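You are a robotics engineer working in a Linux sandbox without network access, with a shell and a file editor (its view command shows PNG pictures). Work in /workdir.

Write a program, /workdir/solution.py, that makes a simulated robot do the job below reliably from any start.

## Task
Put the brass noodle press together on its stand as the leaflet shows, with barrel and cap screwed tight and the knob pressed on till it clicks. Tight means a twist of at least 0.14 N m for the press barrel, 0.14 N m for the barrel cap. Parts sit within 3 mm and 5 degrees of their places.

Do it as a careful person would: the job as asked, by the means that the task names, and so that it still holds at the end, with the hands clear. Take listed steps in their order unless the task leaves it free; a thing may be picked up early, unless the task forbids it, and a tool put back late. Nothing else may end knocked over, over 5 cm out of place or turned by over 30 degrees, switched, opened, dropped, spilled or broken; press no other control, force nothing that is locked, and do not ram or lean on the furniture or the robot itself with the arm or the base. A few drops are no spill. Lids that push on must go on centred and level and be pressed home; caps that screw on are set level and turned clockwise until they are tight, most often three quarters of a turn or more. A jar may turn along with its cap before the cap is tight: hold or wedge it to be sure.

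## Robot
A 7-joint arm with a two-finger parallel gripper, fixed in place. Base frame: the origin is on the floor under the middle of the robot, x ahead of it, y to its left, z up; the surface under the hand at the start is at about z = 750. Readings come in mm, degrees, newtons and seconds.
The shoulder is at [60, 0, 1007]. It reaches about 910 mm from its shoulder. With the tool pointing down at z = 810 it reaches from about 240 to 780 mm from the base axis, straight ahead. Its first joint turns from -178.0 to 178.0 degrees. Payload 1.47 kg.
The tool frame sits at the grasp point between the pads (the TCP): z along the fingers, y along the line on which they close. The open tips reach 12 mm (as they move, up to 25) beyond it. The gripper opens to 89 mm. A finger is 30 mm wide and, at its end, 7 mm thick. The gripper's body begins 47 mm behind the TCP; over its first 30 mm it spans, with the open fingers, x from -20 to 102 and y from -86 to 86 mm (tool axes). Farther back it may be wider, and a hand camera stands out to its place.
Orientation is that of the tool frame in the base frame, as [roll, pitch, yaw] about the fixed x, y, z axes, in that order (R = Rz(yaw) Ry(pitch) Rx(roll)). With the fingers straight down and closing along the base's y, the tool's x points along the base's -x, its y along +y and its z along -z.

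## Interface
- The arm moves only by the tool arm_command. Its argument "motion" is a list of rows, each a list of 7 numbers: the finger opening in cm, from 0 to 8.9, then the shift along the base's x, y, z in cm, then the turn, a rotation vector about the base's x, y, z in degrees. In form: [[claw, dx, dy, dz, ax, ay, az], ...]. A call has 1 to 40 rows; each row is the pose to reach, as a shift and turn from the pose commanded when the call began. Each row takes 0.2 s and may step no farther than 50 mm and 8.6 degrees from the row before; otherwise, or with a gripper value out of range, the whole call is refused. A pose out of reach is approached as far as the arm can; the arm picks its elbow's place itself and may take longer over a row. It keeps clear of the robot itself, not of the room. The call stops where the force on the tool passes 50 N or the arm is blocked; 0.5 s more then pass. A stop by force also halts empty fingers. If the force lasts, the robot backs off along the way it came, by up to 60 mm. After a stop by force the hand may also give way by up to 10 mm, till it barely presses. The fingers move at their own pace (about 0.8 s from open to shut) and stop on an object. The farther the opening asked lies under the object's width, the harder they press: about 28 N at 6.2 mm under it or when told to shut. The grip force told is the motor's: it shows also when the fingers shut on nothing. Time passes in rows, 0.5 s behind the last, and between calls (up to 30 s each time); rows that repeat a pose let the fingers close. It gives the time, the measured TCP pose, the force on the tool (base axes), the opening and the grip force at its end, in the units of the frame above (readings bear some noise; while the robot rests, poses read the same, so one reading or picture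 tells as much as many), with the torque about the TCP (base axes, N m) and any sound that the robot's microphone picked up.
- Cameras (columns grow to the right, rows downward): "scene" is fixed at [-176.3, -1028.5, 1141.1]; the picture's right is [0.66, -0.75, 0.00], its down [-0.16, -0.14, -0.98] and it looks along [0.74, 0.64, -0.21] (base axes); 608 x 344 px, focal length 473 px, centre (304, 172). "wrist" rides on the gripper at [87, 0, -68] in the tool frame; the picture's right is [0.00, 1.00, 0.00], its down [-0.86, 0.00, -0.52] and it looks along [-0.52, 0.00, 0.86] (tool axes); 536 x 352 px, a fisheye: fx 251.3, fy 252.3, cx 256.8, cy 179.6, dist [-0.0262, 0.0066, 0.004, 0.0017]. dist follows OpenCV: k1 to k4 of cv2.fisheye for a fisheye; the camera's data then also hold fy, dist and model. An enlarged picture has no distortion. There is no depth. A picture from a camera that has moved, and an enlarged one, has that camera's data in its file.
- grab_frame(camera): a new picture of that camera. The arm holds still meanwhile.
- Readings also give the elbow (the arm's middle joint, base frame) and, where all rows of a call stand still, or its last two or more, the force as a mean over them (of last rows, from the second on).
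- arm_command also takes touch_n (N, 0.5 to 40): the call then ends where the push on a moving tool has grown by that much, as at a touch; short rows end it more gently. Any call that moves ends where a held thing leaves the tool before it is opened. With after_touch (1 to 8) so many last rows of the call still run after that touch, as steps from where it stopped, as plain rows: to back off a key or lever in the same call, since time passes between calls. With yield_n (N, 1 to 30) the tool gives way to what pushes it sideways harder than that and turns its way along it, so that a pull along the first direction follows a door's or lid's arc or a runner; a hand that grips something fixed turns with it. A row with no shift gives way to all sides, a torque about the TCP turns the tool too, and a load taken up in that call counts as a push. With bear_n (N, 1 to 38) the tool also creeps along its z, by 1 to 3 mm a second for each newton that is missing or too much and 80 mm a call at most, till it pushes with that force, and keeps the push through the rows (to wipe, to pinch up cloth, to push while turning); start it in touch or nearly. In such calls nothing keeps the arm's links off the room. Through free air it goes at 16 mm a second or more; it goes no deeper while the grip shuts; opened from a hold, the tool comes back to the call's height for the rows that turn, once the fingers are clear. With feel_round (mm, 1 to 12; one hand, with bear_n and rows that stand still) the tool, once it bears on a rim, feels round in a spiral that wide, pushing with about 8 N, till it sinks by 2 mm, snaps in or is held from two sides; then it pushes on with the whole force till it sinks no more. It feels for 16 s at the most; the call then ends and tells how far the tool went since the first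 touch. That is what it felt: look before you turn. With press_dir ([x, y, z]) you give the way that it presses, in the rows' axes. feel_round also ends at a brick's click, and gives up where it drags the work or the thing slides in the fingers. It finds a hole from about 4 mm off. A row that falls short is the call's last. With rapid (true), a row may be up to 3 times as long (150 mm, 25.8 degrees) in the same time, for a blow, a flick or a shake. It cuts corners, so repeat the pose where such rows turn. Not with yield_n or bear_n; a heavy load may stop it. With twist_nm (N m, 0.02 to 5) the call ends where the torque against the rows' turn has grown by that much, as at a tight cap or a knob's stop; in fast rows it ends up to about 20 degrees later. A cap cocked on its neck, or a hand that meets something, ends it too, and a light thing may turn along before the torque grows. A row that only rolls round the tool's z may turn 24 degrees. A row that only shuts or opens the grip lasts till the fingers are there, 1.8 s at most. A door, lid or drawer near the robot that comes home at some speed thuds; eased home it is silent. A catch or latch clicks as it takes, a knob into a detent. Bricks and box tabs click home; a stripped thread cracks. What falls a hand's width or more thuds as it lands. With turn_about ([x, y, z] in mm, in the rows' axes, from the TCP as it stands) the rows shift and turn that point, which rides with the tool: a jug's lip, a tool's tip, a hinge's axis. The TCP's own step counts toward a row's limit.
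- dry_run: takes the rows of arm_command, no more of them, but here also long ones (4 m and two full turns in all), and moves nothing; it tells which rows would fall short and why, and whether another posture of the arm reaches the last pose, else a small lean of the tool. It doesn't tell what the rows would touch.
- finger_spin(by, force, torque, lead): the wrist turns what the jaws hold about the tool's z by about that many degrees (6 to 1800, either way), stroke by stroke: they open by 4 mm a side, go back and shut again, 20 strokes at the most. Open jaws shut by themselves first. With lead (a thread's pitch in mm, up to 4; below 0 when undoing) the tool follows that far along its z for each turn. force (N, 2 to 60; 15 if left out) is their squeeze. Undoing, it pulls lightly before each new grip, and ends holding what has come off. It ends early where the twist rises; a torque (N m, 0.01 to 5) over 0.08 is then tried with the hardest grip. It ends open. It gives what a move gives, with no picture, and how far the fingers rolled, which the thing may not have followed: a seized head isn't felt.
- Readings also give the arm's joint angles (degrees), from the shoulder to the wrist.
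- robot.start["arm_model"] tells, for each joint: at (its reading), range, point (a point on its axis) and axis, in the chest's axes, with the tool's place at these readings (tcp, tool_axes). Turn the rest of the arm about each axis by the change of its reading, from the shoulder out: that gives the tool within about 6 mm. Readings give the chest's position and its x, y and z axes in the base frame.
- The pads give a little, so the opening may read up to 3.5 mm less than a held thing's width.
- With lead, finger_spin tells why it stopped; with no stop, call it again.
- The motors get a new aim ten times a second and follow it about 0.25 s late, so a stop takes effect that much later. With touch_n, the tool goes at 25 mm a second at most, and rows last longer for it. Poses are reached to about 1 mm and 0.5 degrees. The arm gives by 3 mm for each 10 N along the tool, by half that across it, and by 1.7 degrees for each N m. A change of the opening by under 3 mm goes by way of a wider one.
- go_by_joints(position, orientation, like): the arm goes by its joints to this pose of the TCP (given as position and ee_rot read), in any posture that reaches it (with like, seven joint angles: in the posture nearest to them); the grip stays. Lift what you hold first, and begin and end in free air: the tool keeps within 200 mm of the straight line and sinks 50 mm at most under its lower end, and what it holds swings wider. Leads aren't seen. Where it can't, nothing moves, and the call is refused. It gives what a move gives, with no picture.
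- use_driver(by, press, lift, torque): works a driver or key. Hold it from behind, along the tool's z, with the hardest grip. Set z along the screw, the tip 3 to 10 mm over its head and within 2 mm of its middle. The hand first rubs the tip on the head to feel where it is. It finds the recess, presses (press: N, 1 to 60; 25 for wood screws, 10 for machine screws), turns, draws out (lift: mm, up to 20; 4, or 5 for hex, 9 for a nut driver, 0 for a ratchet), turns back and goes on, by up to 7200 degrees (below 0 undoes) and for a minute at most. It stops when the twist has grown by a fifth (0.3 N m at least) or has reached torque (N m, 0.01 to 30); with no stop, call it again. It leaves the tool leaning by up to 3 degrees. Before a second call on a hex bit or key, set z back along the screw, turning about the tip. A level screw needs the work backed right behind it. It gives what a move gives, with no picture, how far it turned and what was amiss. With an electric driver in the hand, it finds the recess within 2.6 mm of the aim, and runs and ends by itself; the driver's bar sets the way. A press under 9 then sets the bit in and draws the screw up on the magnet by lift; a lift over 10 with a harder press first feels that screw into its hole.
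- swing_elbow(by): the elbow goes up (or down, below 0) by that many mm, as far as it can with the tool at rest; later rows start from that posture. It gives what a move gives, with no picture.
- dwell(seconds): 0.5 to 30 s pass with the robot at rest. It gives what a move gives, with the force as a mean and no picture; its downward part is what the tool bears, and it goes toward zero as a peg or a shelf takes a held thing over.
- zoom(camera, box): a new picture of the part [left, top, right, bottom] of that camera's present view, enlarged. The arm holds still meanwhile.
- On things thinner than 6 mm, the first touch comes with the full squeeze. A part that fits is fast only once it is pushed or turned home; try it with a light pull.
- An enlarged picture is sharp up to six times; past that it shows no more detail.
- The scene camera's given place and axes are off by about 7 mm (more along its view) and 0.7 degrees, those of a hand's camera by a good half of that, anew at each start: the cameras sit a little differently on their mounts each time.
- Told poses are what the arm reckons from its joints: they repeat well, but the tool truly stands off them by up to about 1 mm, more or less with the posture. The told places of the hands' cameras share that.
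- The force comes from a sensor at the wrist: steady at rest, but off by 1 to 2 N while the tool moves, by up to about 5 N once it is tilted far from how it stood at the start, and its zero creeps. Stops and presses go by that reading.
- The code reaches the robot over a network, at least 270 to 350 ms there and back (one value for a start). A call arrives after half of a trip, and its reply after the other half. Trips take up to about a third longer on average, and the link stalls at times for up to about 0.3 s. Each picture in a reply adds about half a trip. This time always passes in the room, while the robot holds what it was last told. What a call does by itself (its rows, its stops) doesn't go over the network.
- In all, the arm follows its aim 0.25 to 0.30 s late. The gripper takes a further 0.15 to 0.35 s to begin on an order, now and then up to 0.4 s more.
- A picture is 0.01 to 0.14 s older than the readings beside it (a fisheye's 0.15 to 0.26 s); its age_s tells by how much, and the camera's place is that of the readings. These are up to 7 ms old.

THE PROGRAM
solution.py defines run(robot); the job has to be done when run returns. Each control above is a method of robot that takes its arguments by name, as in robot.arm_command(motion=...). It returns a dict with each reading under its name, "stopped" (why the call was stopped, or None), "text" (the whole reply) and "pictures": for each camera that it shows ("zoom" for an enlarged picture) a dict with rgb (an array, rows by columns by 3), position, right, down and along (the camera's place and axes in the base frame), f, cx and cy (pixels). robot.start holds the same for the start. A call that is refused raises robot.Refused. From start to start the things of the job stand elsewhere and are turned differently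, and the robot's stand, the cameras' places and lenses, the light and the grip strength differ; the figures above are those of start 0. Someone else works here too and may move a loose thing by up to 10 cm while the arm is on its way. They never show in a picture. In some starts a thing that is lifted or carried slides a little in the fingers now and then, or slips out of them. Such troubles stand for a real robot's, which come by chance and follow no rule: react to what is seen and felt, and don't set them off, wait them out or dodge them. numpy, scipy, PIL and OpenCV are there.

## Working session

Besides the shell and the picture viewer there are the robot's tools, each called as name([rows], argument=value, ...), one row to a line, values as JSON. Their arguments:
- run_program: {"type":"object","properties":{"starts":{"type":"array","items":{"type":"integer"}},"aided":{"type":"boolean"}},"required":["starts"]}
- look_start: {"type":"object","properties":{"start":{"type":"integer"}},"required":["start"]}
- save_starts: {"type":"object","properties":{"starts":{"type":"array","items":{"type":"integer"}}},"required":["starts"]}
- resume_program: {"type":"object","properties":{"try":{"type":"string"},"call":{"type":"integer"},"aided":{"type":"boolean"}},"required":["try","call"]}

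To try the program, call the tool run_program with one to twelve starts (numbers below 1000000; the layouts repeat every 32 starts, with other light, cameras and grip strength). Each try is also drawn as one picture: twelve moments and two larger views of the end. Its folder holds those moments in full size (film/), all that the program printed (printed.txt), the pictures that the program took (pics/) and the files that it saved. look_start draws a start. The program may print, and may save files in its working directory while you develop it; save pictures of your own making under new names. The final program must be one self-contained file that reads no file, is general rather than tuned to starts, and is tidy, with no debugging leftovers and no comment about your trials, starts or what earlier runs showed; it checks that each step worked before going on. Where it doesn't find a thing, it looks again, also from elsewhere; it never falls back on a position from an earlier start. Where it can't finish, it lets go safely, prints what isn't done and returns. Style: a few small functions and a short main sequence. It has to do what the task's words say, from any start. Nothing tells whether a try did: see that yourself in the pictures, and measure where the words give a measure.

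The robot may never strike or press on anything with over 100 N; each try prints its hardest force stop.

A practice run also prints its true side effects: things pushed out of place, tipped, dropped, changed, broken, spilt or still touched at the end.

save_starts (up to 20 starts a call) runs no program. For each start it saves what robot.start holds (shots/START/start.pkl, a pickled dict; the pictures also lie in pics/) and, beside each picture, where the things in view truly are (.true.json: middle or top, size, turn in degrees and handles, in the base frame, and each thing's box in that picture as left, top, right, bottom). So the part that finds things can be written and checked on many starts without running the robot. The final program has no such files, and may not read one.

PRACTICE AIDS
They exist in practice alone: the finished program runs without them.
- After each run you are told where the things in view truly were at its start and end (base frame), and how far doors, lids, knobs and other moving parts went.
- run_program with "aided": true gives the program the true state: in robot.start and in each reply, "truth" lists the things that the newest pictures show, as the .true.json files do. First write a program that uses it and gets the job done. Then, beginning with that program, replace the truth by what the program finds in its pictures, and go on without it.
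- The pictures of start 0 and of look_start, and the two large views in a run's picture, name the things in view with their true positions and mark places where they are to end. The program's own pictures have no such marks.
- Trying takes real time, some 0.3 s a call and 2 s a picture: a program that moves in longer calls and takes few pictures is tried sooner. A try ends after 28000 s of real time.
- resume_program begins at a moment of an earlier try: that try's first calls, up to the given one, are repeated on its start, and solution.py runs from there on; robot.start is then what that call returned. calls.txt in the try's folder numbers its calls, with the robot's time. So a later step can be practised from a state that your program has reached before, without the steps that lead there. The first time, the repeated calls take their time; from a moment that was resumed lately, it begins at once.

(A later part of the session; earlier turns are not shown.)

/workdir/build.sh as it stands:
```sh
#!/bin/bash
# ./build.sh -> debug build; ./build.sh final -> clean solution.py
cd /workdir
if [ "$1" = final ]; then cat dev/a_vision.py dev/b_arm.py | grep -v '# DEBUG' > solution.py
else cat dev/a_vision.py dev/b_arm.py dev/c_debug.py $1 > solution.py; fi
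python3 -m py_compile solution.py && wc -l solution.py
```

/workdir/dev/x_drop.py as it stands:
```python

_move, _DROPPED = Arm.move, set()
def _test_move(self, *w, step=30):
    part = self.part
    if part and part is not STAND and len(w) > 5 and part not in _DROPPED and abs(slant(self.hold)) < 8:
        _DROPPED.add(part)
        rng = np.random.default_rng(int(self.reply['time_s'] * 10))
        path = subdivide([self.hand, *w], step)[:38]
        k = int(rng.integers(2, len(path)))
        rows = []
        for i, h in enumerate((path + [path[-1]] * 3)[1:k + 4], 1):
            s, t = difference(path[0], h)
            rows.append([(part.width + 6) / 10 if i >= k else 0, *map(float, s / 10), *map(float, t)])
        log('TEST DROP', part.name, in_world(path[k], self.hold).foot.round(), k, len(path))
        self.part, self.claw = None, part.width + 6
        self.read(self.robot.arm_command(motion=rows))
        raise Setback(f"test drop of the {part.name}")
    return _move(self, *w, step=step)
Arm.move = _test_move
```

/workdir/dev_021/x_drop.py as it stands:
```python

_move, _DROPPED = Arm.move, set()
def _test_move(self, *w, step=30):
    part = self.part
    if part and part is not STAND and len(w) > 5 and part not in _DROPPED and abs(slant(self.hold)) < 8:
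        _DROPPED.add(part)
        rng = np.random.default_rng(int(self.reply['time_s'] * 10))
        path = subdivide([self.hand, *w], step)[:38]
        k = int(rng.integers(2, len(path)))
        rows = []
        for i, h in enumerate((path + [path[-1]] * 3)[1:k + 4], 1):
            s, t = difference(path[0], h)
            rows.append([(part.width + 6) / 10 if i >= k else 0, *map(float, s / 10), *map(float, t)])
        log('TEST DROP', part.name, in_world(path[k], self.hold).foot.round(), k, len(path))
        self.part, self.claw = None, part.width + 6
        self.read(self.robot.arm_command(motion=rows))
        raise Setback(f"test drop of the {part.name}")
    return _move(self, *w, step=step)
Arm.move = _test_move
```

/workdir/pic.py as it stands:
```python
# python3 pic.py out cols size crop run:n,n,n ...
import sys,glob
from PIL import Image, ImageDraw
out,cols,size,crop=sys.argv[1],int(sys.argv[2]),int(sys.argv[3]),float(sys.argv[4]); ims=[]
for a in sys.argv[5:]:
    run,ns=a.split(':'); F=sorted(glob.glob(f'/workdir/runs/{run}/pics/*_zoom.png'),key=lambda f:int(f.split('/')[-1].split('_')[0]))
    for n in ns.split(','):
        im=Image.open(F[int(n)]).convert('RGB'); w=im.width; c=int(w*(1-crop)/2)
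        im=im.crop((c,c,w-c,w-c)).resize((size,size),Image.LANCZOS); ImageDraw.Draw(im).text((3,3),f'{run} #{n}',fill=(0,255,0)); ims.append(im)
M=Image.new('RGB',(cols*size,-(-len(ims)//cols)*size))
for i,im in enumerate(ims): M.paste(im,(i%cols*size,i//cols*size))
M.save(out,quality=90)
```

```bash
cd /workdir && ./build.sh dev/x_drop.py
```

```text
1235 solution.py
```

run_program(starts=[98,100,102,104,106,107,108,110], aided=true)

```text
start 98: the program ran to its end; ended at 2138 s after 775 calls; force stops 1, the hardest at 50 N; side effects: none; picture: runs/023_start98/film.png
truly, at the start (base frame, mm): press stand middle [681.0, -251.0, 780.0], turned 80.0 degrees; noodle die middle [603.0, -40.0, 769.0], turned -90.0 degrees; plunger middle [707.0, 38.0, 817.0], turned 69.0 degrees; press barrel middle [702.0, 242.0, 802.0], turned -48.0 degrees; barrel cap middle [573.0, 200.0, 769.0], turned -144.0 degrees; wooden knob middle [709.0, 127.0, 775.0], turned 95.0 degrees
truly, at the end (base frame, mm): press stand middle [668.0, -247.0, 780.0], turned 79.0 degrees; plunger middle [669.0, -248.0, 872.0], turned -76.0 degrees; press barrel middle [668.0, -247.0, 845.0], turned 81.0 degrees; barrel cap middle [668.0, -247.0, 892.0], turned -158.0 degrees; wooden knob middle [669.0, -248.0, 935.0], turned -39.0 degrees; tumbler middle [830.0, -55.0, 796.0], turned -90.0 degrees; leaflet middle [906.0, -454.0, 883.0], turned -88.0 degrees; press board middle [658.0, 60.0, 758.0], turned -90.0 degrees
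Setback: test drop of the die.
Setback: the fingers did not close on the die.
Setback: test drop of the barrel.
Setback: test drop of the plunger.
Setback: the fingers met something on their way to the plunger.
Setback: the fingers met something on their way to the plunger.
Setback: test drop of the cap.
Setback: test drop of the knob.
The press is put together.

start 100: the program ran to its end; ended at 1281 s after 477 calls; force stops 0; side effects: none; picture: runs/023_start100/film.png
truly, at the start (base frame, mm): press stand middle [559.0, -245.0, 780.0], turned 86.0 degrees; noodle die middle [553.0, -90.0, 769.0], turned -90.0 degrees; plunger middle [685.0, -275.0, 809.0], turned 43.0 degrees; press barrel middle [698.0, -160.0, 803.0], turned 89.0 degrees; barrel cap middle [486.0, -12.0, 768.0], turned -97.0 degrees; wooden knob middle [600.0, 60.0, 775.0], turned 100.0 degrees
truly, at the end (base frame, mm): press stand middle [559.0, -245.0, 780.0], turned 86.0 degrees; noodle die middle [551.0, -198.0, 782.0], turned -134.0 degrees; plunger middle [685.0, -275.0, 809.0], turned 43.0 degrees; press barrel middle [698.0, -160.0, 803.0], turned 89.0 degrees; barrel cap middle [486.0, -12.0, 768.0], turned -97.0 degrees; wooden knob middle [600.0, 60.0, 775.0], turned 100.0 degrees; press board middle [608.0, 10.0, 758.0], turned -90.0 degrees; teaspoon middle [745.0, 30.0, 757.0], turned -84.0 degrees; tumbler middle [780.0, -105.0, 796.0], turned -90.0 degrees
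Setback: test drop of the die.
Setback: the die is not where it was.
Setback: the die is not where it was.
Setback: the die is not where it was.
Setback: the die is not where it was.
Setback: the die is not where it was.
Setback: the die is not where it was.
Setback: the die is not where it was.
Setback: the die is not where it was.
Setback: the die is not where it was.
Not done: fitting the die, barrel, plunger, cap, knob.

start 102: the program ran to its end; ended at 1189 s after 436 calls; force stops 0; side effects: none; picture: runs/023_start102/film.png
truly, at the start (base frame, mm): press stand middle [525.0, -442.0, 780.0], turned -4.0 degrees; noodle die middle [453.0, -190.0, 769.0], turned -90.0 degrees; plunger middle [539.0, 66.0, 817.0], turned 18.0 degrees; press barrel middle [595.0, -305.0, 797.0], turned -15.0 degrees; barrel cap middle [496.0, -81.0, 769.0], turned -134.0 degrees; wooden knob middle [401.0, 15.0, 775.0], turned -166.0 degrees
truly, at the end (base frame, mm): press stand middle [525.0, -442.0, 780.0], turned -4.0 degrees; noodle die middle [594.0, -402.0, 762.0], turned -7.0 degrees; plunger middle [539.0, 66.0, 817.0], turned 18.0 degrees; press barrel middle [592.0, -305.0, 797.0], turned -19.0 degrees; barrel cap middle [496.0, -81.0, 769.0], turned -134.0 degrees; wooden knob middle [401.0, 15.0, 775.0], turned -166.0 degrees; tumbler middle [680.0, -205.0, 796.0], turned -90.0 degrees; mug middle [815.0, -225.0, 797.0], turned 110.0 degrees; leaflet middle [775.0, -603.0, 883.0], turned -91.0 degrees; teaspoon middle [645.0, -70.0, 757.0], turned -84.0 degrees; press board middle [508.0, -90.0, 758.0], turned -90.0 degrees
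Setback: test drop of the die.
Setback: the fingers met something on their way to the die.
Setback: the fingers met something on their way to the die.
Setback: the fingers met something on their way to the die.
Setback: the arm did not get through.
Setback: the arm did not get through.
Setback: the fingers met something on their way to the die.
Setback: the fingers met something on their way to the die.
Setback: the arm did not get through.
Setback: the arm did not get through.
Not done: fitting the die, barrel, plunger, cap, knob.

start 104: the program ran to its end; ended at 2187 s after 787 calls; force stops 0; side effects: none; picture: runs/023_start104/film.png
truly, at the start (base frame, mm): press stand middle [591.0, -323.0, 780.0], turned -14.0 degrees; noodle die middle [503.0, -90.0, 769.0], turned -90.0 degrees; plunger middle [529.0, 239.0, 809.0], turned -145.0 degrees; press barrel middle [423.0, 24.0, 802.0], turned -56.0 degrees; barrel cap middle [624.0, 21.0, 769.0], turned -87.0 degrees; wooden knob middle [523.0, 110.0, 775.0], turned -105.0 degrees; press board middle [558.0, 10.0, 758.0], turned -90.0 degrees
truly, at the end (base frame, mm): press stand middle [590.0, -322.0, 780.0], turned -17.0 degrees; plunger middle [574.0, -142.0, 767.0], turned -40.0 degrees; press barrel middle [590.0, -322.0, 845.0], turned -144.0 degrees; barrel cap middle [624.0, 21.0, 769.0], turned -87.0 degrees; wooden knob middle [523.0, 111.0, 775.0], turned -105.0 degrees; tumbler middle [730.0, -105.0, 796.0], turned -90.0 degrees; press board middle [558.0, 11.0, 758.0], turned -90.0 degrees; teaspoon middle [695.0, 30.0, 757.0], turned -84.0 degrees; mug middle [865.0, -125.0, 797.0], turned 110.0 degrees; bread crumb middle [798.0, -253.0, 752.0],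 turned 60.0 degrees; bread crumb middle [817.0, -239.0, 752.0], turned 10.0 degrees; bread crumb middle [810.0, -250.0, 752.0], turned -90.0 degrees; bread crumb middle [814.0, -263.0, 752.0], turned -40.0 degrees; small bowl middle [1012.0, -135.0, 781.0], turned -90.0 degrees; canteen tray middle [900.0, 170.0, 761.0], turned -88.0 degrees
Setback: test drop of the die.
Setback: test drop of the barrel.
Setback: the barrel slipped out of the fingers.
Setback: test drop of the plunger.
Setback: the fingers met something on their way to the plunger.
Setback: the fingers met something on their way to the plunger.
Setback: the fingers met something on their way to the plunger.
Setback: the fingers met something on their way to the plunger.
Setback: the fingers met something on their way to the plunger.
Setback: the fingers met something on their way to the plunger.
Setback: the fingers met something on their way to the plunger.
Setback: the fingers met something on their way to the plunger.
Setback: the fingers met something on their way to the plunger.
Not done: fitting the plunger, cap, knob.

start 106: the program ran to its end; ended at 1308 s after 478 calls; force stops 0; side effects: none; picture: runs/023_start106/film.png
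truly, at the start (base frame, mm): press stand middle [583.0, -292.0, 780.0], turned -30.0 degrees; noodle die middle [493.0, -46.0, 769.0], turned -91.0 degrees; plunger middle [562.0, -188.0, 770.0], turned -2.0 degrees; press barrel middle [471.0, 35.0, 805.0], turned -103.0 degrees; barrel cap middle [429.0, 120.0, 768.0], turned -86.0 degrees; wooden knob middle [464.0, -174.0, 767.0], turned 36.0 degrees
truly, at the end (base frame, mm): press stand middle [583.0, -292.0, 780.0], turned -30.0 degrees; noodle die middle [592.0, -124.0, 770.0], turned 94.0 degrees; plunger middle [561.0, -188.0, 770.0], turned -2.0 degrees; press barrel middle [471.0, 35.0, 805.0], turned -103.0 degrees; barrel cap middle [429.0, 120.0, 768.0], turned -86.0 degrees; wooden knob middle [464.0, -174.0, 767.0], turned 36.0 degrees; press board middle [550.0, 54.0, 758.0], turned -91.0 degrees; teaspoon middle [695.0, 80.0, 757.0], turned -84.0 degrees; tumbler middle [730.0, -55.0, 796.0], turned -90.0 degrees
Setback: test drop of the die.
Setback: the die is not where it was.
Setback: the die is not where it was.
Setback: the die is not where it was.
Setback: the die is not where it was.
Setback: the die is not where it was.
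Setback: the die is not where it was.
Setback: the die is not where it was.
Setback: the die is not where it was.
Setback: the die is not where it was.
Not done: fitting the die, barrel, plunger, cap, knob.

start 107: the program ran to its end; ended at 1489 s after 578 calls; force stops 0; side effects: sev barrel on the floor; picture: runs/023_start107/film.png
truly, at the start (base frame, mm): press stand middle [515.0, -437.0, 780.0], turned 106.0 degrees; noodle die middle [503.0, -190.0, 769.0], turned -90.0 degrees; plunger middle [584.0, -135.0, 817.0], turned 16.0 degrees; press barrel middle [674.0, -366.0, 797.0], turned 60.0 degrees; barrel cap middle [432.0, -51.0, 767.0], turned -142.0 degrees; wooden knob middle [422.0, -195.0, 767.0], turned -49.0 degrees; press board middle [558.0, -90.0, 758.0], turned -90.0 degrees; teaspoon middle [695.0, -70.0, 757.0], turned -84.0 degrees; tumbler middle [730.0, -205.0, 796.0], turned -90.0 degrees
truly, at the end (base frame, mm): press stand middle [515.0, -437.0, 780.0], turned 106.0 degrees; noodle die middle [515.0, -438.0, 810.0], turned 87.0 degrees; plunger middle [584.0, -135.0, 817.0], turned 16.0 degrees; press barrel middle [196.0, -288.0, 29.0], turned 179.0 degrees; barrel cap middle [432.0, -51.0, 767.0], turned -142.0 degrees; wooden knob middle [422.0, -195.0, 767.0], turned -49.0 degrees; tumbler middle [730.0, -205.0, 796.0], turned -90.0 degrees; press board middle [558.0, -90.0, 758.0], turned -90.0 degrees; teaspoon middle [695.0, -70.0, 757.0], turned -84.0 degrees
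Setback: test drop of the die.
Setback: test drop of the barrel.
Setback: the barrel is not where it was.
Setback: the barrel is not where it was.
Setback: the barrel is not where it was.
Setback: the barrel is not where it was.
Setback: the barrel is not where it was.
Setback: the barrel is not where it was.
Setback: the barrel is not where it was.
Setback: the barrel is not where it was.
Setback: the barrel is not where it was.
Not done: fitting the barrel, plunger, cap, knob.

start 108: the program ran to its end; ended at 1493 s after 561 calls; force stops 0; side effects: sev barrel on the floor; picture: runs/023_start108/film.png
truly, at the start (base frame, mm): press stand middle [605.0, -271.0, 780.0], turned -156.0 degrees; noodle die middle [503.0, -40.0, 769.0], turned -90.0 degrees; plunger middle [538.0, 162.0, 817.0], turned 9.0 degrees; press barrel middle [461.0, -128.0, 802.0], turned 77.0 degrees; barrel cap middle [453.0, 161.0, 769.0], turned 126.0 degrees; wooden knob middle [623.0, 251.0, 768.0], turned -9.0 degrees; press board middle [558.0, 60.0, 758.0], turned -90.0 degrees; teaspoon middle [695.0, 80.0, 757.0], turned -84.0 degrees; tumbler middle [730.0, -55.0, 796.0], turned -90.0 degrees
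truly, at the end (base frame, mm): press stand middle [605.0, -271.0, 780.0], turned -156.0 degrees; noodle die middle [605.0, -271.0, 810.0], turned -99.0 degrees; plunger middle [538.0, 162.0, 817.0], turned 9.0 degrees; barrel cap middle [453.0, 161.0, 769.0], turned 126.0 degrees; wooden knob middle [623.0, 251.0, 768.0], turned -9.0 degrees; leaflet middle [879.0, -467.0, 883.0], turned -89.0 degrees; toothpick holder middle [479.0, -711.0, 764.0], turned -46.0 degrees; tumbler middle [730.0, -55.0, 796.0], turned -90.0 degrees; holder cap middle [455.0, -734.0, 764.0], turned -49.0 degrees
Setback: test drop of the die.
Setback: test drop of the barrel.
Setback: the barrel is not where it was.
Setback: the barrel is not where it was.
Setback: the barrel is not where it was.
Setback: the barrel is not where it was.
Setback: the barrel is not where it was.
Setback: the barrel is not where it was.
Setback: the barrel is not where it was.
Setback: the barrel is not where it was.
Setback: the barrel is not where it was.
Not done: fitting the barrel, plunger, cap, knob.

start 110: the program ran to its end; ended at 1558 s after 549 calls; force stops 0; side effects: none; picture: runs/023_start110/film.png
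truly, at the start (base frame, mm): press stand middle [568.0, -336.0, 780.0], turned -108.0 degrees; noodle die middle [445.0, -86.0, 769.0], turned -88.0 degrees; plunger middle [547.0, -32.0, 817.0], turned 115.0 degrees; press barrel middle [576.0, -154.0, 804.0], turned -7.0 degrees; barrel cap middle [475.0, 193.0, 766.0], turned 33.0 degrees; wooden knob middle [451.0, -187.0, 767.0], turned -84.0 degrees; press board middle [496.0, 16.0, 758.0], turned -88.0 degrees; teaspoon middle [645.0, 30.0, 757.0], turned -84.0 degrees; tumbler middle [680.0, -105.0, 796.0], turned -90.0 degrees
truly, at the end (base frame, mm): press stand middle [568.0, -336.0, 780.0], turned -108.0 degrees; plunger middle [569.0, -336.0, 872.0], turned 78.0 degrees; press barrel middle [568.0, -336.0, 845.0], turned 90.0 degrees; barrel cap middle [568.0, -336.0, 892.0], turned -69.0 degrees; wooden knob middle [569.0, -336.0, 935.0], turned 132.0 degrees; leaflet middle [797.0, -498.0, 883.0], turned -89.0 degrees; tumbler middle [680.0, -105.0, 796.0], turned -90.0 degrees; mug middle [815.0, -125.0, 797.0], turned 110.0 degrees
Setback: test drop of the die.
Setback: test drop of the barrel.
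Setback: test drop of the plunger.
Setback: test drop of the cap.
Setback: test drop of the knob.
The press is put together.
```

```bash
cd /workdir; ./build.sh; cat /tmp/drops.py; python3 /tmp/drops.py 023;  python3 /tmp/drops.py 016; echo; grep -B1 -A5 "slipped" runs/01[0-3]_start*/log.txt runs/02[013]_start*/log.txt | grep "slipped" | cut -c1-120; for f in runs/01[0-3]_start*/trace.txt runs/02[013]_start*/trace.txt; do grep -H -B1 "left the tool" $f | cut -c6-130; done
```

```text
1216 solution.py
import sys,re,glob,numpy as np
for f in sorted(sum((glob.glob(f'/workdir/runs/{r}_start*/log.txt') for r in sys.argv[1:]),[])):
    L=open(f).read().split('\n'); st=np.array(re.search(r'\[(.*?)\]',L[0]).group(1).split(),float); print(f[14:25],st[:2].round())
    for i,l in enumerate(L):
        if 'TEST DROP' in l:
            n=l.split()[3]; p=np.array(re.search(r'\[(.*?)\]',l).group(1).split(),float); s=[x for x in L[i:] if 'survey '+n in x][0]
            m=re.search(r'\[(.*?)\]',s); q=np.array(m.group(1).split(),float) if m else p*0
            print('  ',n,p[:2],'h',int(p[2]-750),'to stand',int(np.hypot(*(p-st)[:2])),l.split(']')[1],'->',s.split(n)[1],'moved',int(np.hypot(*(p-q)[:2])))
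023_start10 [ 558. -244.]
   die [ 555. -199.] h 72 to stand 45  6 7 ->  0.03 [ 687.9 -144.9  764.7] tilt 29.3 to -161 moved 143
023_start10 [ 526. -443.]
   die [ 536. -399.] h 72 to stand 45  14 15 ->  0.55 [ 593.2 -403.4  759.1] tilt 26.0 to 31 moved 57
023_start10 [ 591. -323.]
   die [ 536. -161.] h 28 to stand 171  5 13 ->  0.58 [ 533.5 -151.8  757.5] tilt 22.1 to -92 moved 9
   barrel [ 592. -278.] h 75 to stand 45  19 20 ->  0.46 [ 538.4 -197.3  781.2] tilt 89.8 to 110 moved 96
   plunger [ 591. -277.] h 154 to stand 46  29 30 ->  0.42 [ 531.7 -181.1  771. ] tilt 94.4 to 42 moved 112
023_start10 [ 582. -292.]
   die [ 559. -197.] h 71 to stand 97  8 11 ->  0.04 [421.4 121.1 772.5] tilt 38.5 to 165 moved 346
023_start10 [ 516. -437.]
   die [ 527. -394.] h 72 to stand 44  11 13 ->  0.63 [ 462.  -318.4  749.9] tilt 1.2 to -172 moved 99
   barrel [ 515. -316.] h 59 to stand 121  17 21 ->  0.19 [ 505.5 -397.5  755. ] tilt 9.4 to -119 moved 82
023_start10 [ 605. -270.]
   die [525. -12.] h 28 to stand 269  3 19 ->  0.62 [517.9 -19.3 763.3] tilt 15.4 to 67 moved 10
   barrel [ 514. -167.] h 59 to stand 137  7 13 ->  0.17 [ 603.3 -273.7  801. ] tilt 100.4 to 60 moved 139
023_start11 [ 568. -336.]
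   die [ 508. -189.] h 109 to stand 159  9 17 ->  0.53 [ 510.  -197.8  750.1] tilt 1.2 to -8 moved 9
   barrel [ 573. -243.] h 69 to stand 93  9 13 ->  0.49 [ 562.5 -202.8  781.2] tilt 90.1 to 92 moved 41
   plunger [549. -54.] h 28 to stand 283  2 17 ->  0.55 [548.2 -39.5 759.9] tilt 0.4 to 116 moved 14
   cap [ 536. -165.] h 110 to stand 174  20 28 ->  0.56 [ 539.  -183.5  750.4] tilt 1.7 to -167 moved 18
   knob [ 571. -292.] h 176 to stand 44  13 15 ->  0.41 [ 557.5 -163.7  761.8] tilt 68.3 to 170 moved 129
023_start98 [ 682. -250.]
   die [ 662. -202.] h 72 to stand 52  11 12 ->  0.50 [ 660.  -193.   762.9] tilt 2.3 to 172 moved 9
   barrel [603. -92.] h 48 to stand 176  6 14 ->  0.41 [ 624.3 -122.7  755.7] tilt 8.2 to -90 moved 37
   plunger [ 662. -202.] h 155 to stand 52  15 16 ->  0.37 [ 653.4 -143.6  771.3] tilt 95.3 to 98 moved 59
   cap [575. 149.] h 28 to stand 413  3 22 ->  0.47 [576.7 162.9 760.4] tilt 8.0 to -142 moved 14
   knob [628.  44.] h 35 to stand 299  18 38 ->  0.39 [627.   44.3 757.5] tilt 4.2 to -15 moved 1
016_start32 [ 573. -381.]
   die [ 512. -314.] h 72 to stand 90  9 15 ->  0.60 [ 498.9 -305.5  750.6] tilt 0.3 to -43 moved 15
   barrel [ 508. -329.] h 75 to stand 83  11 15 ->  0.41 [ 472.5 -288.2  781.9] tilt 92.4 to 149 moved 54
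   plunger [598. -90.] h 28 to stand 292  10 28 ->  0.50 [595.1 -89.1 761. ] tilt 0.4 to 35 moved 3
   cap [ 427. -318.] h 28 to stand 159  3 14 ->  0.51 [ 435.2 -319.5  750.6] tilt 1.0 to -158 moved 8
   knob [ 532. -285.] h 146 to stand 104  12 19 ->  0.08 [ 854.6 -239.   797.5] tilt 37.3 to -2 moved 325
016_start33 [ 573. -392.]
   die [ 510. -275.] h 59 to stand 133  12 19 ->  0.54 [ 514.1 -275.3  750.7] tilt 1.4 to 33 moved 4
   barrel [ 528. -382.] h 75 to stand 46  15 17 ->  0.36 [ 536.8 -380.2  794.5] tilt 103.6 to 178 moved 8
   plunger [511.  -2.] h 55 to stand 395  5 25 ->  0.47 [510.6  -8.6 761.2] tilt 0.3 to 111 moved 6
   cap [ 503. -264.] h 80 to stand 146  11 20 ->  0.41 [ 495.5 -257.7  750.6] tilt 3.3 to 93 moved 9
   knob [ 508. -109.] h 28 to stand 290  4 21 ->  0.32 [ 509.4 -112.3  757.6] tilt 7.5 to -175 moved 3
016_start37 [ 572. -315.]
   die [ 562. -262.] h 129 to stand 53  14 19 ->  0.00 [ 804.1 -368.1  817.4] tilt 21.6 to 12 moved 264
016_start38 [ 526. -443.]
   die [ 463. -279.] h 28 to stand 175  6 15 ->  0.62 [ 462.2 -274.6  750.6] tilt 2.3 to 148 moved 4
   barrel [ 510. -418.] h 75 to stand 29  8 12 ->  0.17 [ 509.9 -404.9  754.9] tilt 7.0 to -131 moved 13
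016_start39 [ 521. -403.]
   die [ 497. -266.] h 91 to stand 139  16 23 ->  0.62 [ 484.3 -255.   750.9] tilt 0.1 to -104 moved 16
   barrel [ 485. -378.] h 75 to stand 43  12 15 ->  0.51 [ 448.7 -493.1  782.9] tilt 95.8 to -152 moved 120
   plunger [ 513. -255.] h 28 to stand 148  11 22 ->  0.54 [ 508.1 -250.3  751.2] tilt 0.1 to 144 moved 6
   cap [522. -99.] h 29 to stand 304  13 29 ->  0.64 [523.6 -79.2 759.4] tilt 2.7 to -22 moved 19
   knob [ 460. -328.] h 147 to stand 96  20 27 ->  0.44 [ 459.1 -208.9  759.1] tilt 65.1 to -89 moved 119
016_start41 [ 621. -336.]
   die [ 562. -291.] h 72 to stand 73  11 16 ->  0.51 [ 534.2 -294.4  750.6] tilt 1.4 to -131 moved 28
   barrel [ 581. -357.] h 75 to stand 45  18 19 ->  0.37 [ 572.3 -372.2  797.7] tilt 105.9 to -177 moved 17
   plunger [ 567. -133.] h 28 to stand 209  11 24 ->  0.43 [ 564.4 -130.   760.4] tilt 0.2 to -123 moved 3
   cap [ 561. -307.] h 193 to stand 66  23 26 ->  0.17 [ 776.6 -369.2  809.9] tilt 10.9 to -67 moved 224
016_start43 [ 515. -438.]
   die [ 482. -363.] h 72 to stand 81  10 15 ->  0.54 [ 480.7 -377.1  763.3] tilt 0.4 to 33 moved 14
   barrel [ 506. -176.] h 48 to stand 261  12 27 ->  0.46 [ 508.5 -178.   763. ] tilt 7.8 to 63 moved 3
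   plunger [ 464. -216.] h 107 to stand 227  10 17 ->  0.23 [423.4 -37.9 752.1] tilt 15.2 to 20 moved 182
016_start47 [ 517. -332.]
   die [ 456. -219.] h 59 to stand 128  6 13 ->  0.53 [ 454.9 -233.7  750.1] tilt 0.9 to 18 moved 14
   barrel [ 526. -181.] h 44 to stand 151  2 11 ->  0.49 [ 522.8 -184.5  759.3] tilt 0.1 to -113 moved 4
   plunger [517.  16.] h 55 to stand 348  6 26 ->  0.39 [508.  -13.3 778.6] tilt 97.8 to -106 moved 30
   cap [ 476. -350.] h 193 to stand 44  20 21 ->  0.49 [ 653.6 -398.7  772.6] tilt 177.0 to 1 moved 184
   knob [ 476. -350.] h 181 to stand 44  23 25 ->  0.33 [ 821.9 -192.6  788. ] tilt 41.2 to -19 moved 380

runs/010_start10/log.txt:130 >>> Setback: the die slipped out of the fingers.
runs/010_start10/log.txt:886 >>> Setback: the knob slipped out of the fingers.
runs/010_start12/log.txt:130 >>> Setback: the die slipped out of the fingers.
runs/010_start2/log.txt:247 >>> Setback: the die slipped out of the fingers.
runs/010_start2/log.txt:402 >>> Setback: the barrel slipped out of the fingers.
runs/010_start3/log.txt:441 >>> Setback: the plunger slipped out of the fingers.
runs/011_start10/log.txt:403 >>> Setback: the plunger slipped out of the fingers.
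runs/011_start10/log.txt:615 >>> Setback: the cap slipped out of the fingers.
runs/011_start10/log.txt:1011 >>> Setback: the knob slipped out of the fingers.
runs/011_start2/log.txt:255 >>> Setback: the barrel slipped out of the fingers.
runs/011_start2/log.txt:383 >>> Setback: the barrel slipped out of the fingers.
runs/011_start3/log.txt:97 >>> Setback: the stand slipped out of the fingers.
runs/011_start7/log.txt:103 >>> Setback: the die slipped out of the fingers.
runs/012_start3/log.txt:455 >>> Setback: the plunger slipped out of the fingers.
runs/013_start36/log.txt:354 >>> Setback: the plunger slipped out of the fingers.
runs/013_start36/log.txt:535 >>> Setback: the cap slipped out of the fingers.
runs/020_start67/log.txt:573 >>> Setback: the cap slipped out of the fingers.
runs/020_start71/log.txt:149 >>> Setback: the die slipped out of the fingers.
runs/021_start76/log.txt:368 >>> Setback: the plunger slipped out of the fingers.
runs/023_start104/log.txt:566 >>> Setback: the barrel slipped out of the fingers.
010_start10/trace.txt-127.4 [494.1, -44.7, 790.8] [-179.8, 0.3, -119.7] F [0.2, 0.8, 0.0] M [-0.14, 0.03, 0.01] o 44.8 28.2 J
010_start10/trace.txt:129.7 [494.7, -43.9, 893.1] [-180.0, 0.7, -119.5] F [0.0, 0.2, -0.5] M [-0.06, 0.01, 0.01] o 0.0 21.3 J

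010_start10/trace.txt-882.8 [532.5, 143.9, 794.2] [-180.0, 0.0, 14.9] F [0.1, 0.6, -0.7] M [-0.08, 0.02, 0.0] o 41.6 27.8 J [
010_start10/trace.txt:886.5 [535.9, 46.1, 981.9] [179.8, -0.1, 17.1] F [0.8, -2.3, -1.0] M [0.21, 0.1, 0.01] o 0.0 21.6 J [-7
010_start12/trace.txt-125.6 [502.1, -39.4, 790.7] [-179.9, -0.4, 105.0] F [-0.1, -0.3, 0.5] M [0.03, -0.01, 0.01] o 44.3 27.1
010_start12/trace.txt:130.4 [567.2, -294.8, 916.2] [-179.8, -0.2, 33.5] F [0.0, -0.2, 0.1] M [0.02, -0.01, 0.01] o 0.0 19.4 J
010_start2/trace.txt-245.2 [602.8, -39.3, 790.8] [-179.9, -0.1, -120.3] F [-0.2, 0.3, 0.5] M [-0.03, -0.04, 0.0] o 44.5 28.0 
010_start2/trace.txt:247.3 [602.9, -39.8, 917.0] [180.0, 0.4, -120.3] F [0.0, 0.2, 0.2] M [-0.02, 0.01, 0.0] o 0.0 22.1 J [30

010_start2/trace.txt-398.1 [588.6, 32.4, 837.2] [179.9, -0.1, -75.0] F [-0.3, 0.0, 1.2] M [-0.03, 0.18, -0.04] o 48.0 28.2 J 
010_start2/trace.txt:402.2 [613.0, -144.5, 969.9] [179.9, 0.2, -12.3] F [-0.4, -1.4, -0.2] M [0.14, -0.01, 0.01] o 0.0 23.1 J
010_start3/trace.txt-439.0 [562.2, 83.1, 868.5] [179.8, 0.1, 90.1] F [0.0, 0.3, 0.5] M [-0.04, -0.03, -0.01] o 14.0 28.2 J [-
010_start3/trace.txt:441.3 [562.3, 82.8, 1009.6] [179.3, 0.1, 90.1] F [-0.6, 0.5, 0.8] M [-0.1, -0.09, 0.0] o 0.0 22.2 J [-11
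011_start10/trace.txt-397.9 [568.1, -24.3, 868.8] [179.8, 0.3, 59.9] F [0.0, 0.5, -0.6] M [-0.08, 0.04, 0.02] o 14.0 28.0 J [
011_start10/trace.txt:402.7 [545.0, -315.7, 1015.1] [-179.8, -0.3, 30.9] F [0.5, 0.5, -0.8] M [-0.07, 0.06, 0.01] o 0.0 21.3 

011_start10/trace.txt-612.7 [426.4, 120.6, 780.9] [165.9, -3.4, 75.5] F [0.2, -0.1, -0.6] M [0.02, 0.0, 0.02] o 56.8 27.6 J [
011_start10/trace.txt:615.0 [474.7, 71.2, 804.4] [-179.5, 0.1, 68.4] F [0.1, -1.3, 0.0] M [0.13, 0.03, 0.02] o 0.0 21.5 J [80

011_start10/trace.txt-1007.0 [560.2, -23.6, 794.5] [-179.9, -0.1, 59.9] F [0.3, 0.3, -0.9] M [-0.04, 0.04, 0.02] o 41.6 27.2 
011_start10/trace.txt:1011.1 [526.9, -204.6, 926.5] [179.5, -0.2, 40.0] F [0.0, 0.0, 0.3] M [0.0, 0.01, 0.03] o 0.0 21.5 J [1
011_start2/trace.txt-252.1 [701.2, 246.7, 834.9] [177.4, -5.4, 75.4] F [-0.1, 0.5, 0.3] M [-0.06, -0.02, 0.0] o 46.8 27.5 J [
011_start2/trace.txt:254.9 [652.5, 186.2, 879.0] [179.8, -0.1, 80.0] F [1.0, -0.4, 0.8] M [0.01, 0.13, 0.01] o 0.0 22.3 J [2,

011_start2/trace.txt-380.0 [705.5, 247.3, 835.4] [-177.1, -5.2, 104.7] F [0.2, 0.4, 2.8] M [-0.04, 0.04, 0.01] o 48.0 28.2 J 
011_start2/trace.txt:383.0 [693.1, 228.1, 953.3] [179.8, 0.2, 103.9] F [0.0, -1.7, 1.4] M [0.19, -0.02, 0.01] o 0.0 22.2 J [1
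011_start3/trace.txt-93.7 [658.1, -396.7, 823.5] [-179.8, -15.0, 29.6] F [0.8, -0.7, 0.5] M [0.27, 0.22, -0.08] o 53.6 27.8 J
011_start3/trace.txt:97.2 [620.5, -332.0, 832.0] [179.9, -15.3, 30.5] F [2.2, 4.0, 0.2] M [-0.01, -0.09, 0.22] o 9.9 27.4 J [
011_start7/trace.txt-98.8 [445.0, -126.7, 790.0] [179.9, 0.0, 120.1] F [0.0, 0.2, -0.1] M [0.0, -0.01, -0.01] o 44.5 28.2 J [
011_start7/trace.txt:103.4 [469.6, -350.3, 846.8] [179.8, 0.4, 41.2] F [-0.4, 0.3, -0.8] M [-0.05, -0.02, -0.01] o 14.8 2.5 J
012_start3/trace.txt-452.9 [563.0, 82.0, 869.5] [-179.7, 0.2, 75.2] F [-0.9, 0.3, 0.7] M [-0.04, -0.11, -0.01] o 13.5 28.1 J 
012_start3/trace.txt:455.2 [566.2, 7.0, 917.4] [179.6, 0.1, 66.3] F [1.0, -0.6, 0.2] M [-0.03, 0.12, -0.01] o 0.0 21.9 J [-4,
013_start36/trace.txt-351.7 [685.2, -275.2, 860.9] [179.9, -0.3, 60.0] F [-0.2, -0.2, -0.2] M [0.04, -0.03, 0.01] o 14.0 25.8
013_start36/trace.txt:353.9 [657.0, -272.8, 954.8] [179.6, 0.1, 55.5] F [0.6, -0.7, 0.8] M [0.09, 0.08, 0.01] o 0.0 21.1 J [-

013_start36/trace.txt-531.6 [482.4, -11.7, 782.0] [169.1, -9.8, 45.7] F [-0.1, -0.4, -0.2] M [0.07, -0.03, 0.02] o 56.4 25.6 
013_start36/trace.txt:534.6 [533.9, -109.1, 876.5] [179.8, -0.3, 42.0] F [-0.6, -1.4, 0.4] M [0.14, -0.07, 0.02] o 0.0 20.9 J
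020_start67/trace.txt-569.6 [644.8, -39.2, 783.6] [179.9, 0.0, -29.9] F [-0.6, 0.0, -0.2] M [-0.03, -0.03, 0.0] o 56.0 26.7 J
020_start67/trace.txt:572.6 [655.1, -179.3, 841.1] [-179.3, -0.5, -67.5] F [0.5, -0.7, 1.9] M [0.03, 0.04, 0.02] o 0.0 22.6 J
020_start71/trace.txt-144.8 [444.8, -127.1, 791.2] [-180.0, 0.2, 119.7] F [-0.1, -0.2, 0.2] M [0.01, -0.06, -0.01] o 44.5 27.
020_start71/trace.txt:149.3 [441.4, -43.6, 833.2] [-179.9, -0.3, 19.0] F [-0.2, -1.8, 0.0] M [0.17, 0.0, -0.02] o 3.5 2.1 J [
023_start104/trace.txt-562.6 [483.7, -41.2, 836.9] [-180.0, -0.1, -59.8] F [1.0, 0.5, 0.2] M [0.07, 0.03, 0.06] o 48.0 27.8 J
023_start104/trace.txt:566.2 [572.0, -237.4, 902.4] [-180.0, 0.2, -87.5] F [-1.0, -0.9, -0.9] M [0.08, -0.07, 0.03] o 0.0 22.
```

```bash
cd /workdir && for s in 100 102 106; do echo == $s; grep -v "survey \(barrel\|plunger\|cap\|knob\)\| stand " runs/023_start$s/log.txt | sed -n 5,26p | cut -c1-150; done; echo == 104; grep -A28 "TEST DROP plunger" runs/023_start104/log.txt | grep -v "survey \(cap\|knob\)\| stand " | cut -c1-150;  echo == 98; grep -A34 "TEST DROP \(plunger\|die\)" runs/023_start98/log.txt | grep -v "survey \(cap\|knob\)\| stand " | cut -c1-150
```

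```text
== 100
137 last look die 0.73 [552.5 -90.6 766.1] tilt 0.0 to 78 #17
142 TEST DROP die [ 555. -199.  822.] 6 7
145 >>> Setback: test drop of the die.
228 survey die 0.03 [ 687.9 -144.9  764.7] tilt 29.3 to -161
268 locate die 0.03 [ 686.3 -143.7  771. ] tilt 31.6 to 124 #32
268 >>> Setback: the die is not where it was.
367 survey die 0.04 [491.2 -12.6 778.8] tilt 26.5 to -4
408 locate die 0.03 [489.5 -12.2 777.8] tilt 17.9 to 1 #52
408 >>> Setback: the die is not where it was.
487 survey die 0.04 [493.  -11.2 779.2] tilt 37.1 to 7
528 locate die 0.03 [491.1  -9.3 778.2] tilt 24.6 to 23 #69
528 >>> Setback: the die is not where it was.
610 survey die 0.04 [479.1  -6.9 774.2] tilt 37.8 to 140
648 locate die 0.03 [476.1 -11.5 774.8] tilt 46.5 to 176 #86
648 >>> Setback: the die is not where it was.
743 survey die 0.04 [491.3 -13.3 779.3] tilt 27.9 to -9
786 locate die 0.03 [489.9 -12.1 778.2] tilt 17.8 to -1 #106
786 >>> Setback: the die is not where it was.
864 survey die 0.03 [487.5  -4.  774.2] tilt 32.6 to 82
900 locate die 0.03 [491.   -7.4 778.1] tilt 23.3 to 36 #123
900 >>> Setback: the die is not where it was.
982 survey die 0.04 [494.   -9.1 777.3] tilt 41.9 to 16
== 102
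133 last look die 0.78 [ 453.8 -191.1  766.2] tilt 0.0 to 133 #17
138 TEST DROP die [ 536. -399.  822.] 14 15
142 >>> Setback: test drop of the die.
224 survey die 0.55 [ 593.2 -403.4  759.1] tilt 26.0 to 31
264 locate die 0.69 [ 593.4 -403.4  759.1] tilt 25.5 to 30 #32
264 offset die [ 69.8  40.6 -48.3] 25.4
264 grip die cost 880 bite 2.5 yaw -24 slant 0 rest 0
280 last look die 0.78 [ 593.8 -404.2  759.3] tilt 25.4 to 30 #35
284 >>> Setback: the fingers met something on their way to the die.
387 survey die 0.56 [ 592.9 -403.9  758.3] tilt 24.2 to 32
429 locate die 0.66 [ 593.3 -403.6  758.7] tilt 25.4 to 29 #53
429 offset die [ 70.   40.7 -48.7] 25.3
429 grip die cost 921 bite 2.5 yaw -72 slant 0 rest 0
442 last look die 0.81 [ 592.9 -403.7  759.1] tilt 25.3 to 30 #56
446 >>> Setback: the fingers met something on their way to the die.
532 survey die 0.57 [ 593.  -403.6  758.4] tilt 23.6 to 29
573 locate die 0.62 [ 593.3 -403.5  758.9] tilt 25.7 to 30 #71
573 offset die [ 69.8  40.5 -48.4] 25.4
573 grip die cost 967 bite 2.5 yaw 9 slant 0 rest 0
590 last look die 0.71 [ 593.7 -403.7  759. ] tilt 25.4 to 30 #74
594 >>> Setback: the fingers met something on their way to the die.
683 survey die 0.58 [ 593.  -403.8  758.8] tilt 25.8 to 29
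== 106
137 last look die 0.68 [492.7 -46.1 765.3] tilt 0.0 to -81 #17
143 TEST DROP die [ 559. -197.  821.] 8 11
146 >>> Setback: test drop of the die.
228 survey die 0.04 [421.4 121.1 772.5] tilt 38.5 to 165
271 locate die 0.03 [420.2 116.3 774.7] tilt 46.6 to -163 #32
271 >>> Setback: the die is not where it was.
370 survey die 0.03 [433.5 115.1 777.4] tilt 26.9 to -40
414 locate die 0.03 [434.2 117.8 777.8] tilt 21.4 to -12 #52
414 >>> Setback: the die is not where it was.
495 survey die 0.04 [424.8 125.8 773.9] tilt 32.9 to 134
539 locate die 0.03 [430.9 126.  774.4] tilt 21.3 to 90 #69
539 >>> Setback: the die is not where it was.
622 survey die 0.04 [424.1 124.2 774.4] tilt 33.5 to 141
665 locate die 0.02 [421.8 123.6 772.5] tilt 35.1 to 156 #86
665 >>> Setback: the die is not where it was.
760 survey die 0.03 [433.1 115.  778.1] tilt 26.2 to -45
804 locate die 0.03 [434.4 118.1 777.8] tilt 24.4 to -11 #106
804 >>> Setback: the die is not where it was.
883 survey die 0.04 [425.1 125.6 774.8] tilt 33.2 to 132
923 locate die 0.03 [430.  126.2 774.7] tilt 22.4 to 100 #123
923 >>> Setback: the die is not where it was.
1004 survey die 0.04 [424.2 124.8 774.3] tilt 34.7 to 138
== 104
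897 TEST DROP plunger [ 591. -277.  904.] 29 30
905 >>> Setback: test drop of the plunger.
986 survey plunger 0.42 [ 531.7 -181.1  771. ] tilt 94.4 to 42
1016 locate plunger 0.42 [ 532.1 -181.7  770.5] tilt 93.1 to 43 #114
1016 offset plunger [  17.   211.4 -152.2] 93.1
1016 grip plunger cost 443 bite 10 yaw 59 slant -78 rest 0
1027 last look plunger 0.46 [ 532.1 -181.9  770.6] tilt 93.1 to 43 #117
1032 >>> Setback: the fingers met something on their way to the plunger.
1136 survey plunger 0.42 [ 531.7 -181.3  771. ] tilt 94.8 to 42
1172 locate plunger 0.41 [ 532.  -182.   770.5] tilt 93.3 to 43 #135
1172 offset plunger [  16.7  211.2 -152.6] 93.3
1172 grip plunger cost 484 bite 10 yaw 56 slant -83 rest 0
1183 last look plunger 0.47 [ 531.9 -182.   770.6] tilt 93.3 to 43 #138
1188 >>> Setback: the fingers met something on their way to the plunger.
1271 survey plunger 0.39 [ 531.7 -181.2  770.8] tilt 94.3 to 42
1306 locate plunger 0.43 [ 532.2 -182.2  770.6] tilt 93.2 to 43 #153
1306 offset plunger [  16.9  211.3 -152.1] 93.2
1306 grip plunger cost 569 bite 9.4 yaw 59 slant -63 rest 0
1321 last look plunger 0.52 [ 532.1 -182.   770.4] tilt 93.2 to 43 #156
1327 >>> Setback: the fingers met something on their way to the plunger.
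== 98
257 TEST DROP die [ 662. -202.  822.] 11 12
261 >>> Setback: test drop of the die.
358 survey die 0.50 [ 660.  -193.   762.9] tilt 2.3 to 172
358 survey barrel 0.40 [700.7 234.2 756.8] tilt 9.9 to 84
358 survey plunger 0.49 [707.1  38.1 759.9] tilt 0.5 to -173
401 locate die 0.66 [ 660.1 -193.5  763.1] tilt 0.8 to -151 #50
401 offset die [ -7.8  53.1 -43.7] 0.4
401 grip die cost 78 bite 2.5 yaw -57 slant 0 rest 0
412 last look die 0.62 [ 660.3 -194.4  763.3] tilt 0.0 to -91 #53
419 press 0.56 [ 667.7 -247.2  750. ] tilt 0.0 to -21 #54
419 hold die 0.48 [ 1.1 -0.  21.2] tilt 162.4 to 0 was [ 0.2  0.  24.4] 0.48 #55
419    taken [ 0.2 -0.  22.1] -17.6
424 insert die proud 8.2 True
438    ! stopped in row 5: it sank and bears again, or is held from two sides; the commanded pose is now the measured one
439 insert die proud 7.2 True
456 press 0.42 [ 668.  -246.6  750. ] tilt 0.0 to -21 #56
456 locate die 0.42 [ 665.3 -242.4  811.3] tilt 8.1 to 24 #56
456 offset die [-2.5  4.1  1. ] 10.3
456 grip die cost 480 bite 2.5 yaw -38 slant 0 rest 0
470 last look die 0.71 [ 665.8 -242.4  807.9] tilt 10.3 to -59 #59
474    ! stops so far: 1, the hardest at 50 N stopped in row 1: the force on the tool passed its limit at 50 N (the readings are from after the stop);
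474 >>> Setback: the fingers did not close on the die.
476    ! stops so far: 1, the hardest at 50 N
478    ! stops so far: 1, the hardest at 50 N
483    ! stops so far: 1, the hardest at 50 N
485    ! stops so far: 1, the hardest at 50 N
487    ! stops so far: 1, the hardest at 50 N
488    ! stops so far: 1, the hardest at 50 N
493    ! stops so far: 1, the hardest at 50 N
498    ! stops so far: 1, the hardest at 50 N
501    ! stops so far: 1, the hardest at 50 N
503    ! stops so far: 1, the hardest at 50 N
--
1039 TEST DROP plunger [ 662. -202.  905.] 15 16
1043    ! stops so far: 1, the hardest at 50 N
1043 >>> Setback: test drop of the plunger.
1045    ! stops so far: 1, the hardest at 50 N
1046    ! stops so far: 1, the hardest at 50 N
1051    ! stops so far: 1, the hardest at 50 N
1052    ! stops so far: 1, the hardest at 50 N
1055    ! stops so far: 1, the hardest at 50 N
1058    ! stops so far: 1, the hardest at 50 N
1063    ! stops so far: 1, the hardest at 50 N
1068    ! stops so far: 1, the hardest at 50 N
1071    ! stops so far: 1, the hardest at 50 N
1072    ! stops so far: 1, the hardest at 50 N
1074    ! stops so far: 1, the hardest at 50 N
1079    ! stops so far: 1, the hardest at 50 N
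1084    ! stops so far: 1, the hardest at 50 N
1087    ! stops so far: 1, the hardest at 50 N
1088    ! stops so far: 1, the hardest at 50 N
1090    ! stops so far: 1, the hardest at 50 N
1095    ! stops so far: 1, the hardest at 50 N
1100    ! stops so far: 1, the hardest at 50 N
1103    ! stops so far: 1, the hardest at 50 N
1104    ! stops so far: 1, the hardest at 50 N
1106    ! stops so far: 1, the hardest at 50 N
1111    ! stops so far: 1, the hardest at 50 N
1116    ! stops so far: 1, the hardest at 50 N
1118    ! stops so far: 1, the hardest at 50 N
1120    ! stops so far: 1, the hardest at 50 N
1125    ! stops so far: 1, the hardest at 50 N
1129    ! stops so far: 1, the hardest at 50 N
1132    ! stops so far: 1, the hardest at 50 N
1136    ! stops so far: 1, the hardest at 50 N
1140    ! stops so far: 1, the hardest at 50 N
1140 survey plunger 0.37 [ 653.4 -143.6  771.3] tilt 95.3 to 98
```

```bash
cd /workdir && python3 pic.py /tmp/m.png 4 400 1 023_start100:27,29 023_start102:32,33 023_start106:21,23 023_start104:114,115 && ls /tmp/m.png*
```

```text
/tmp/m.png
```

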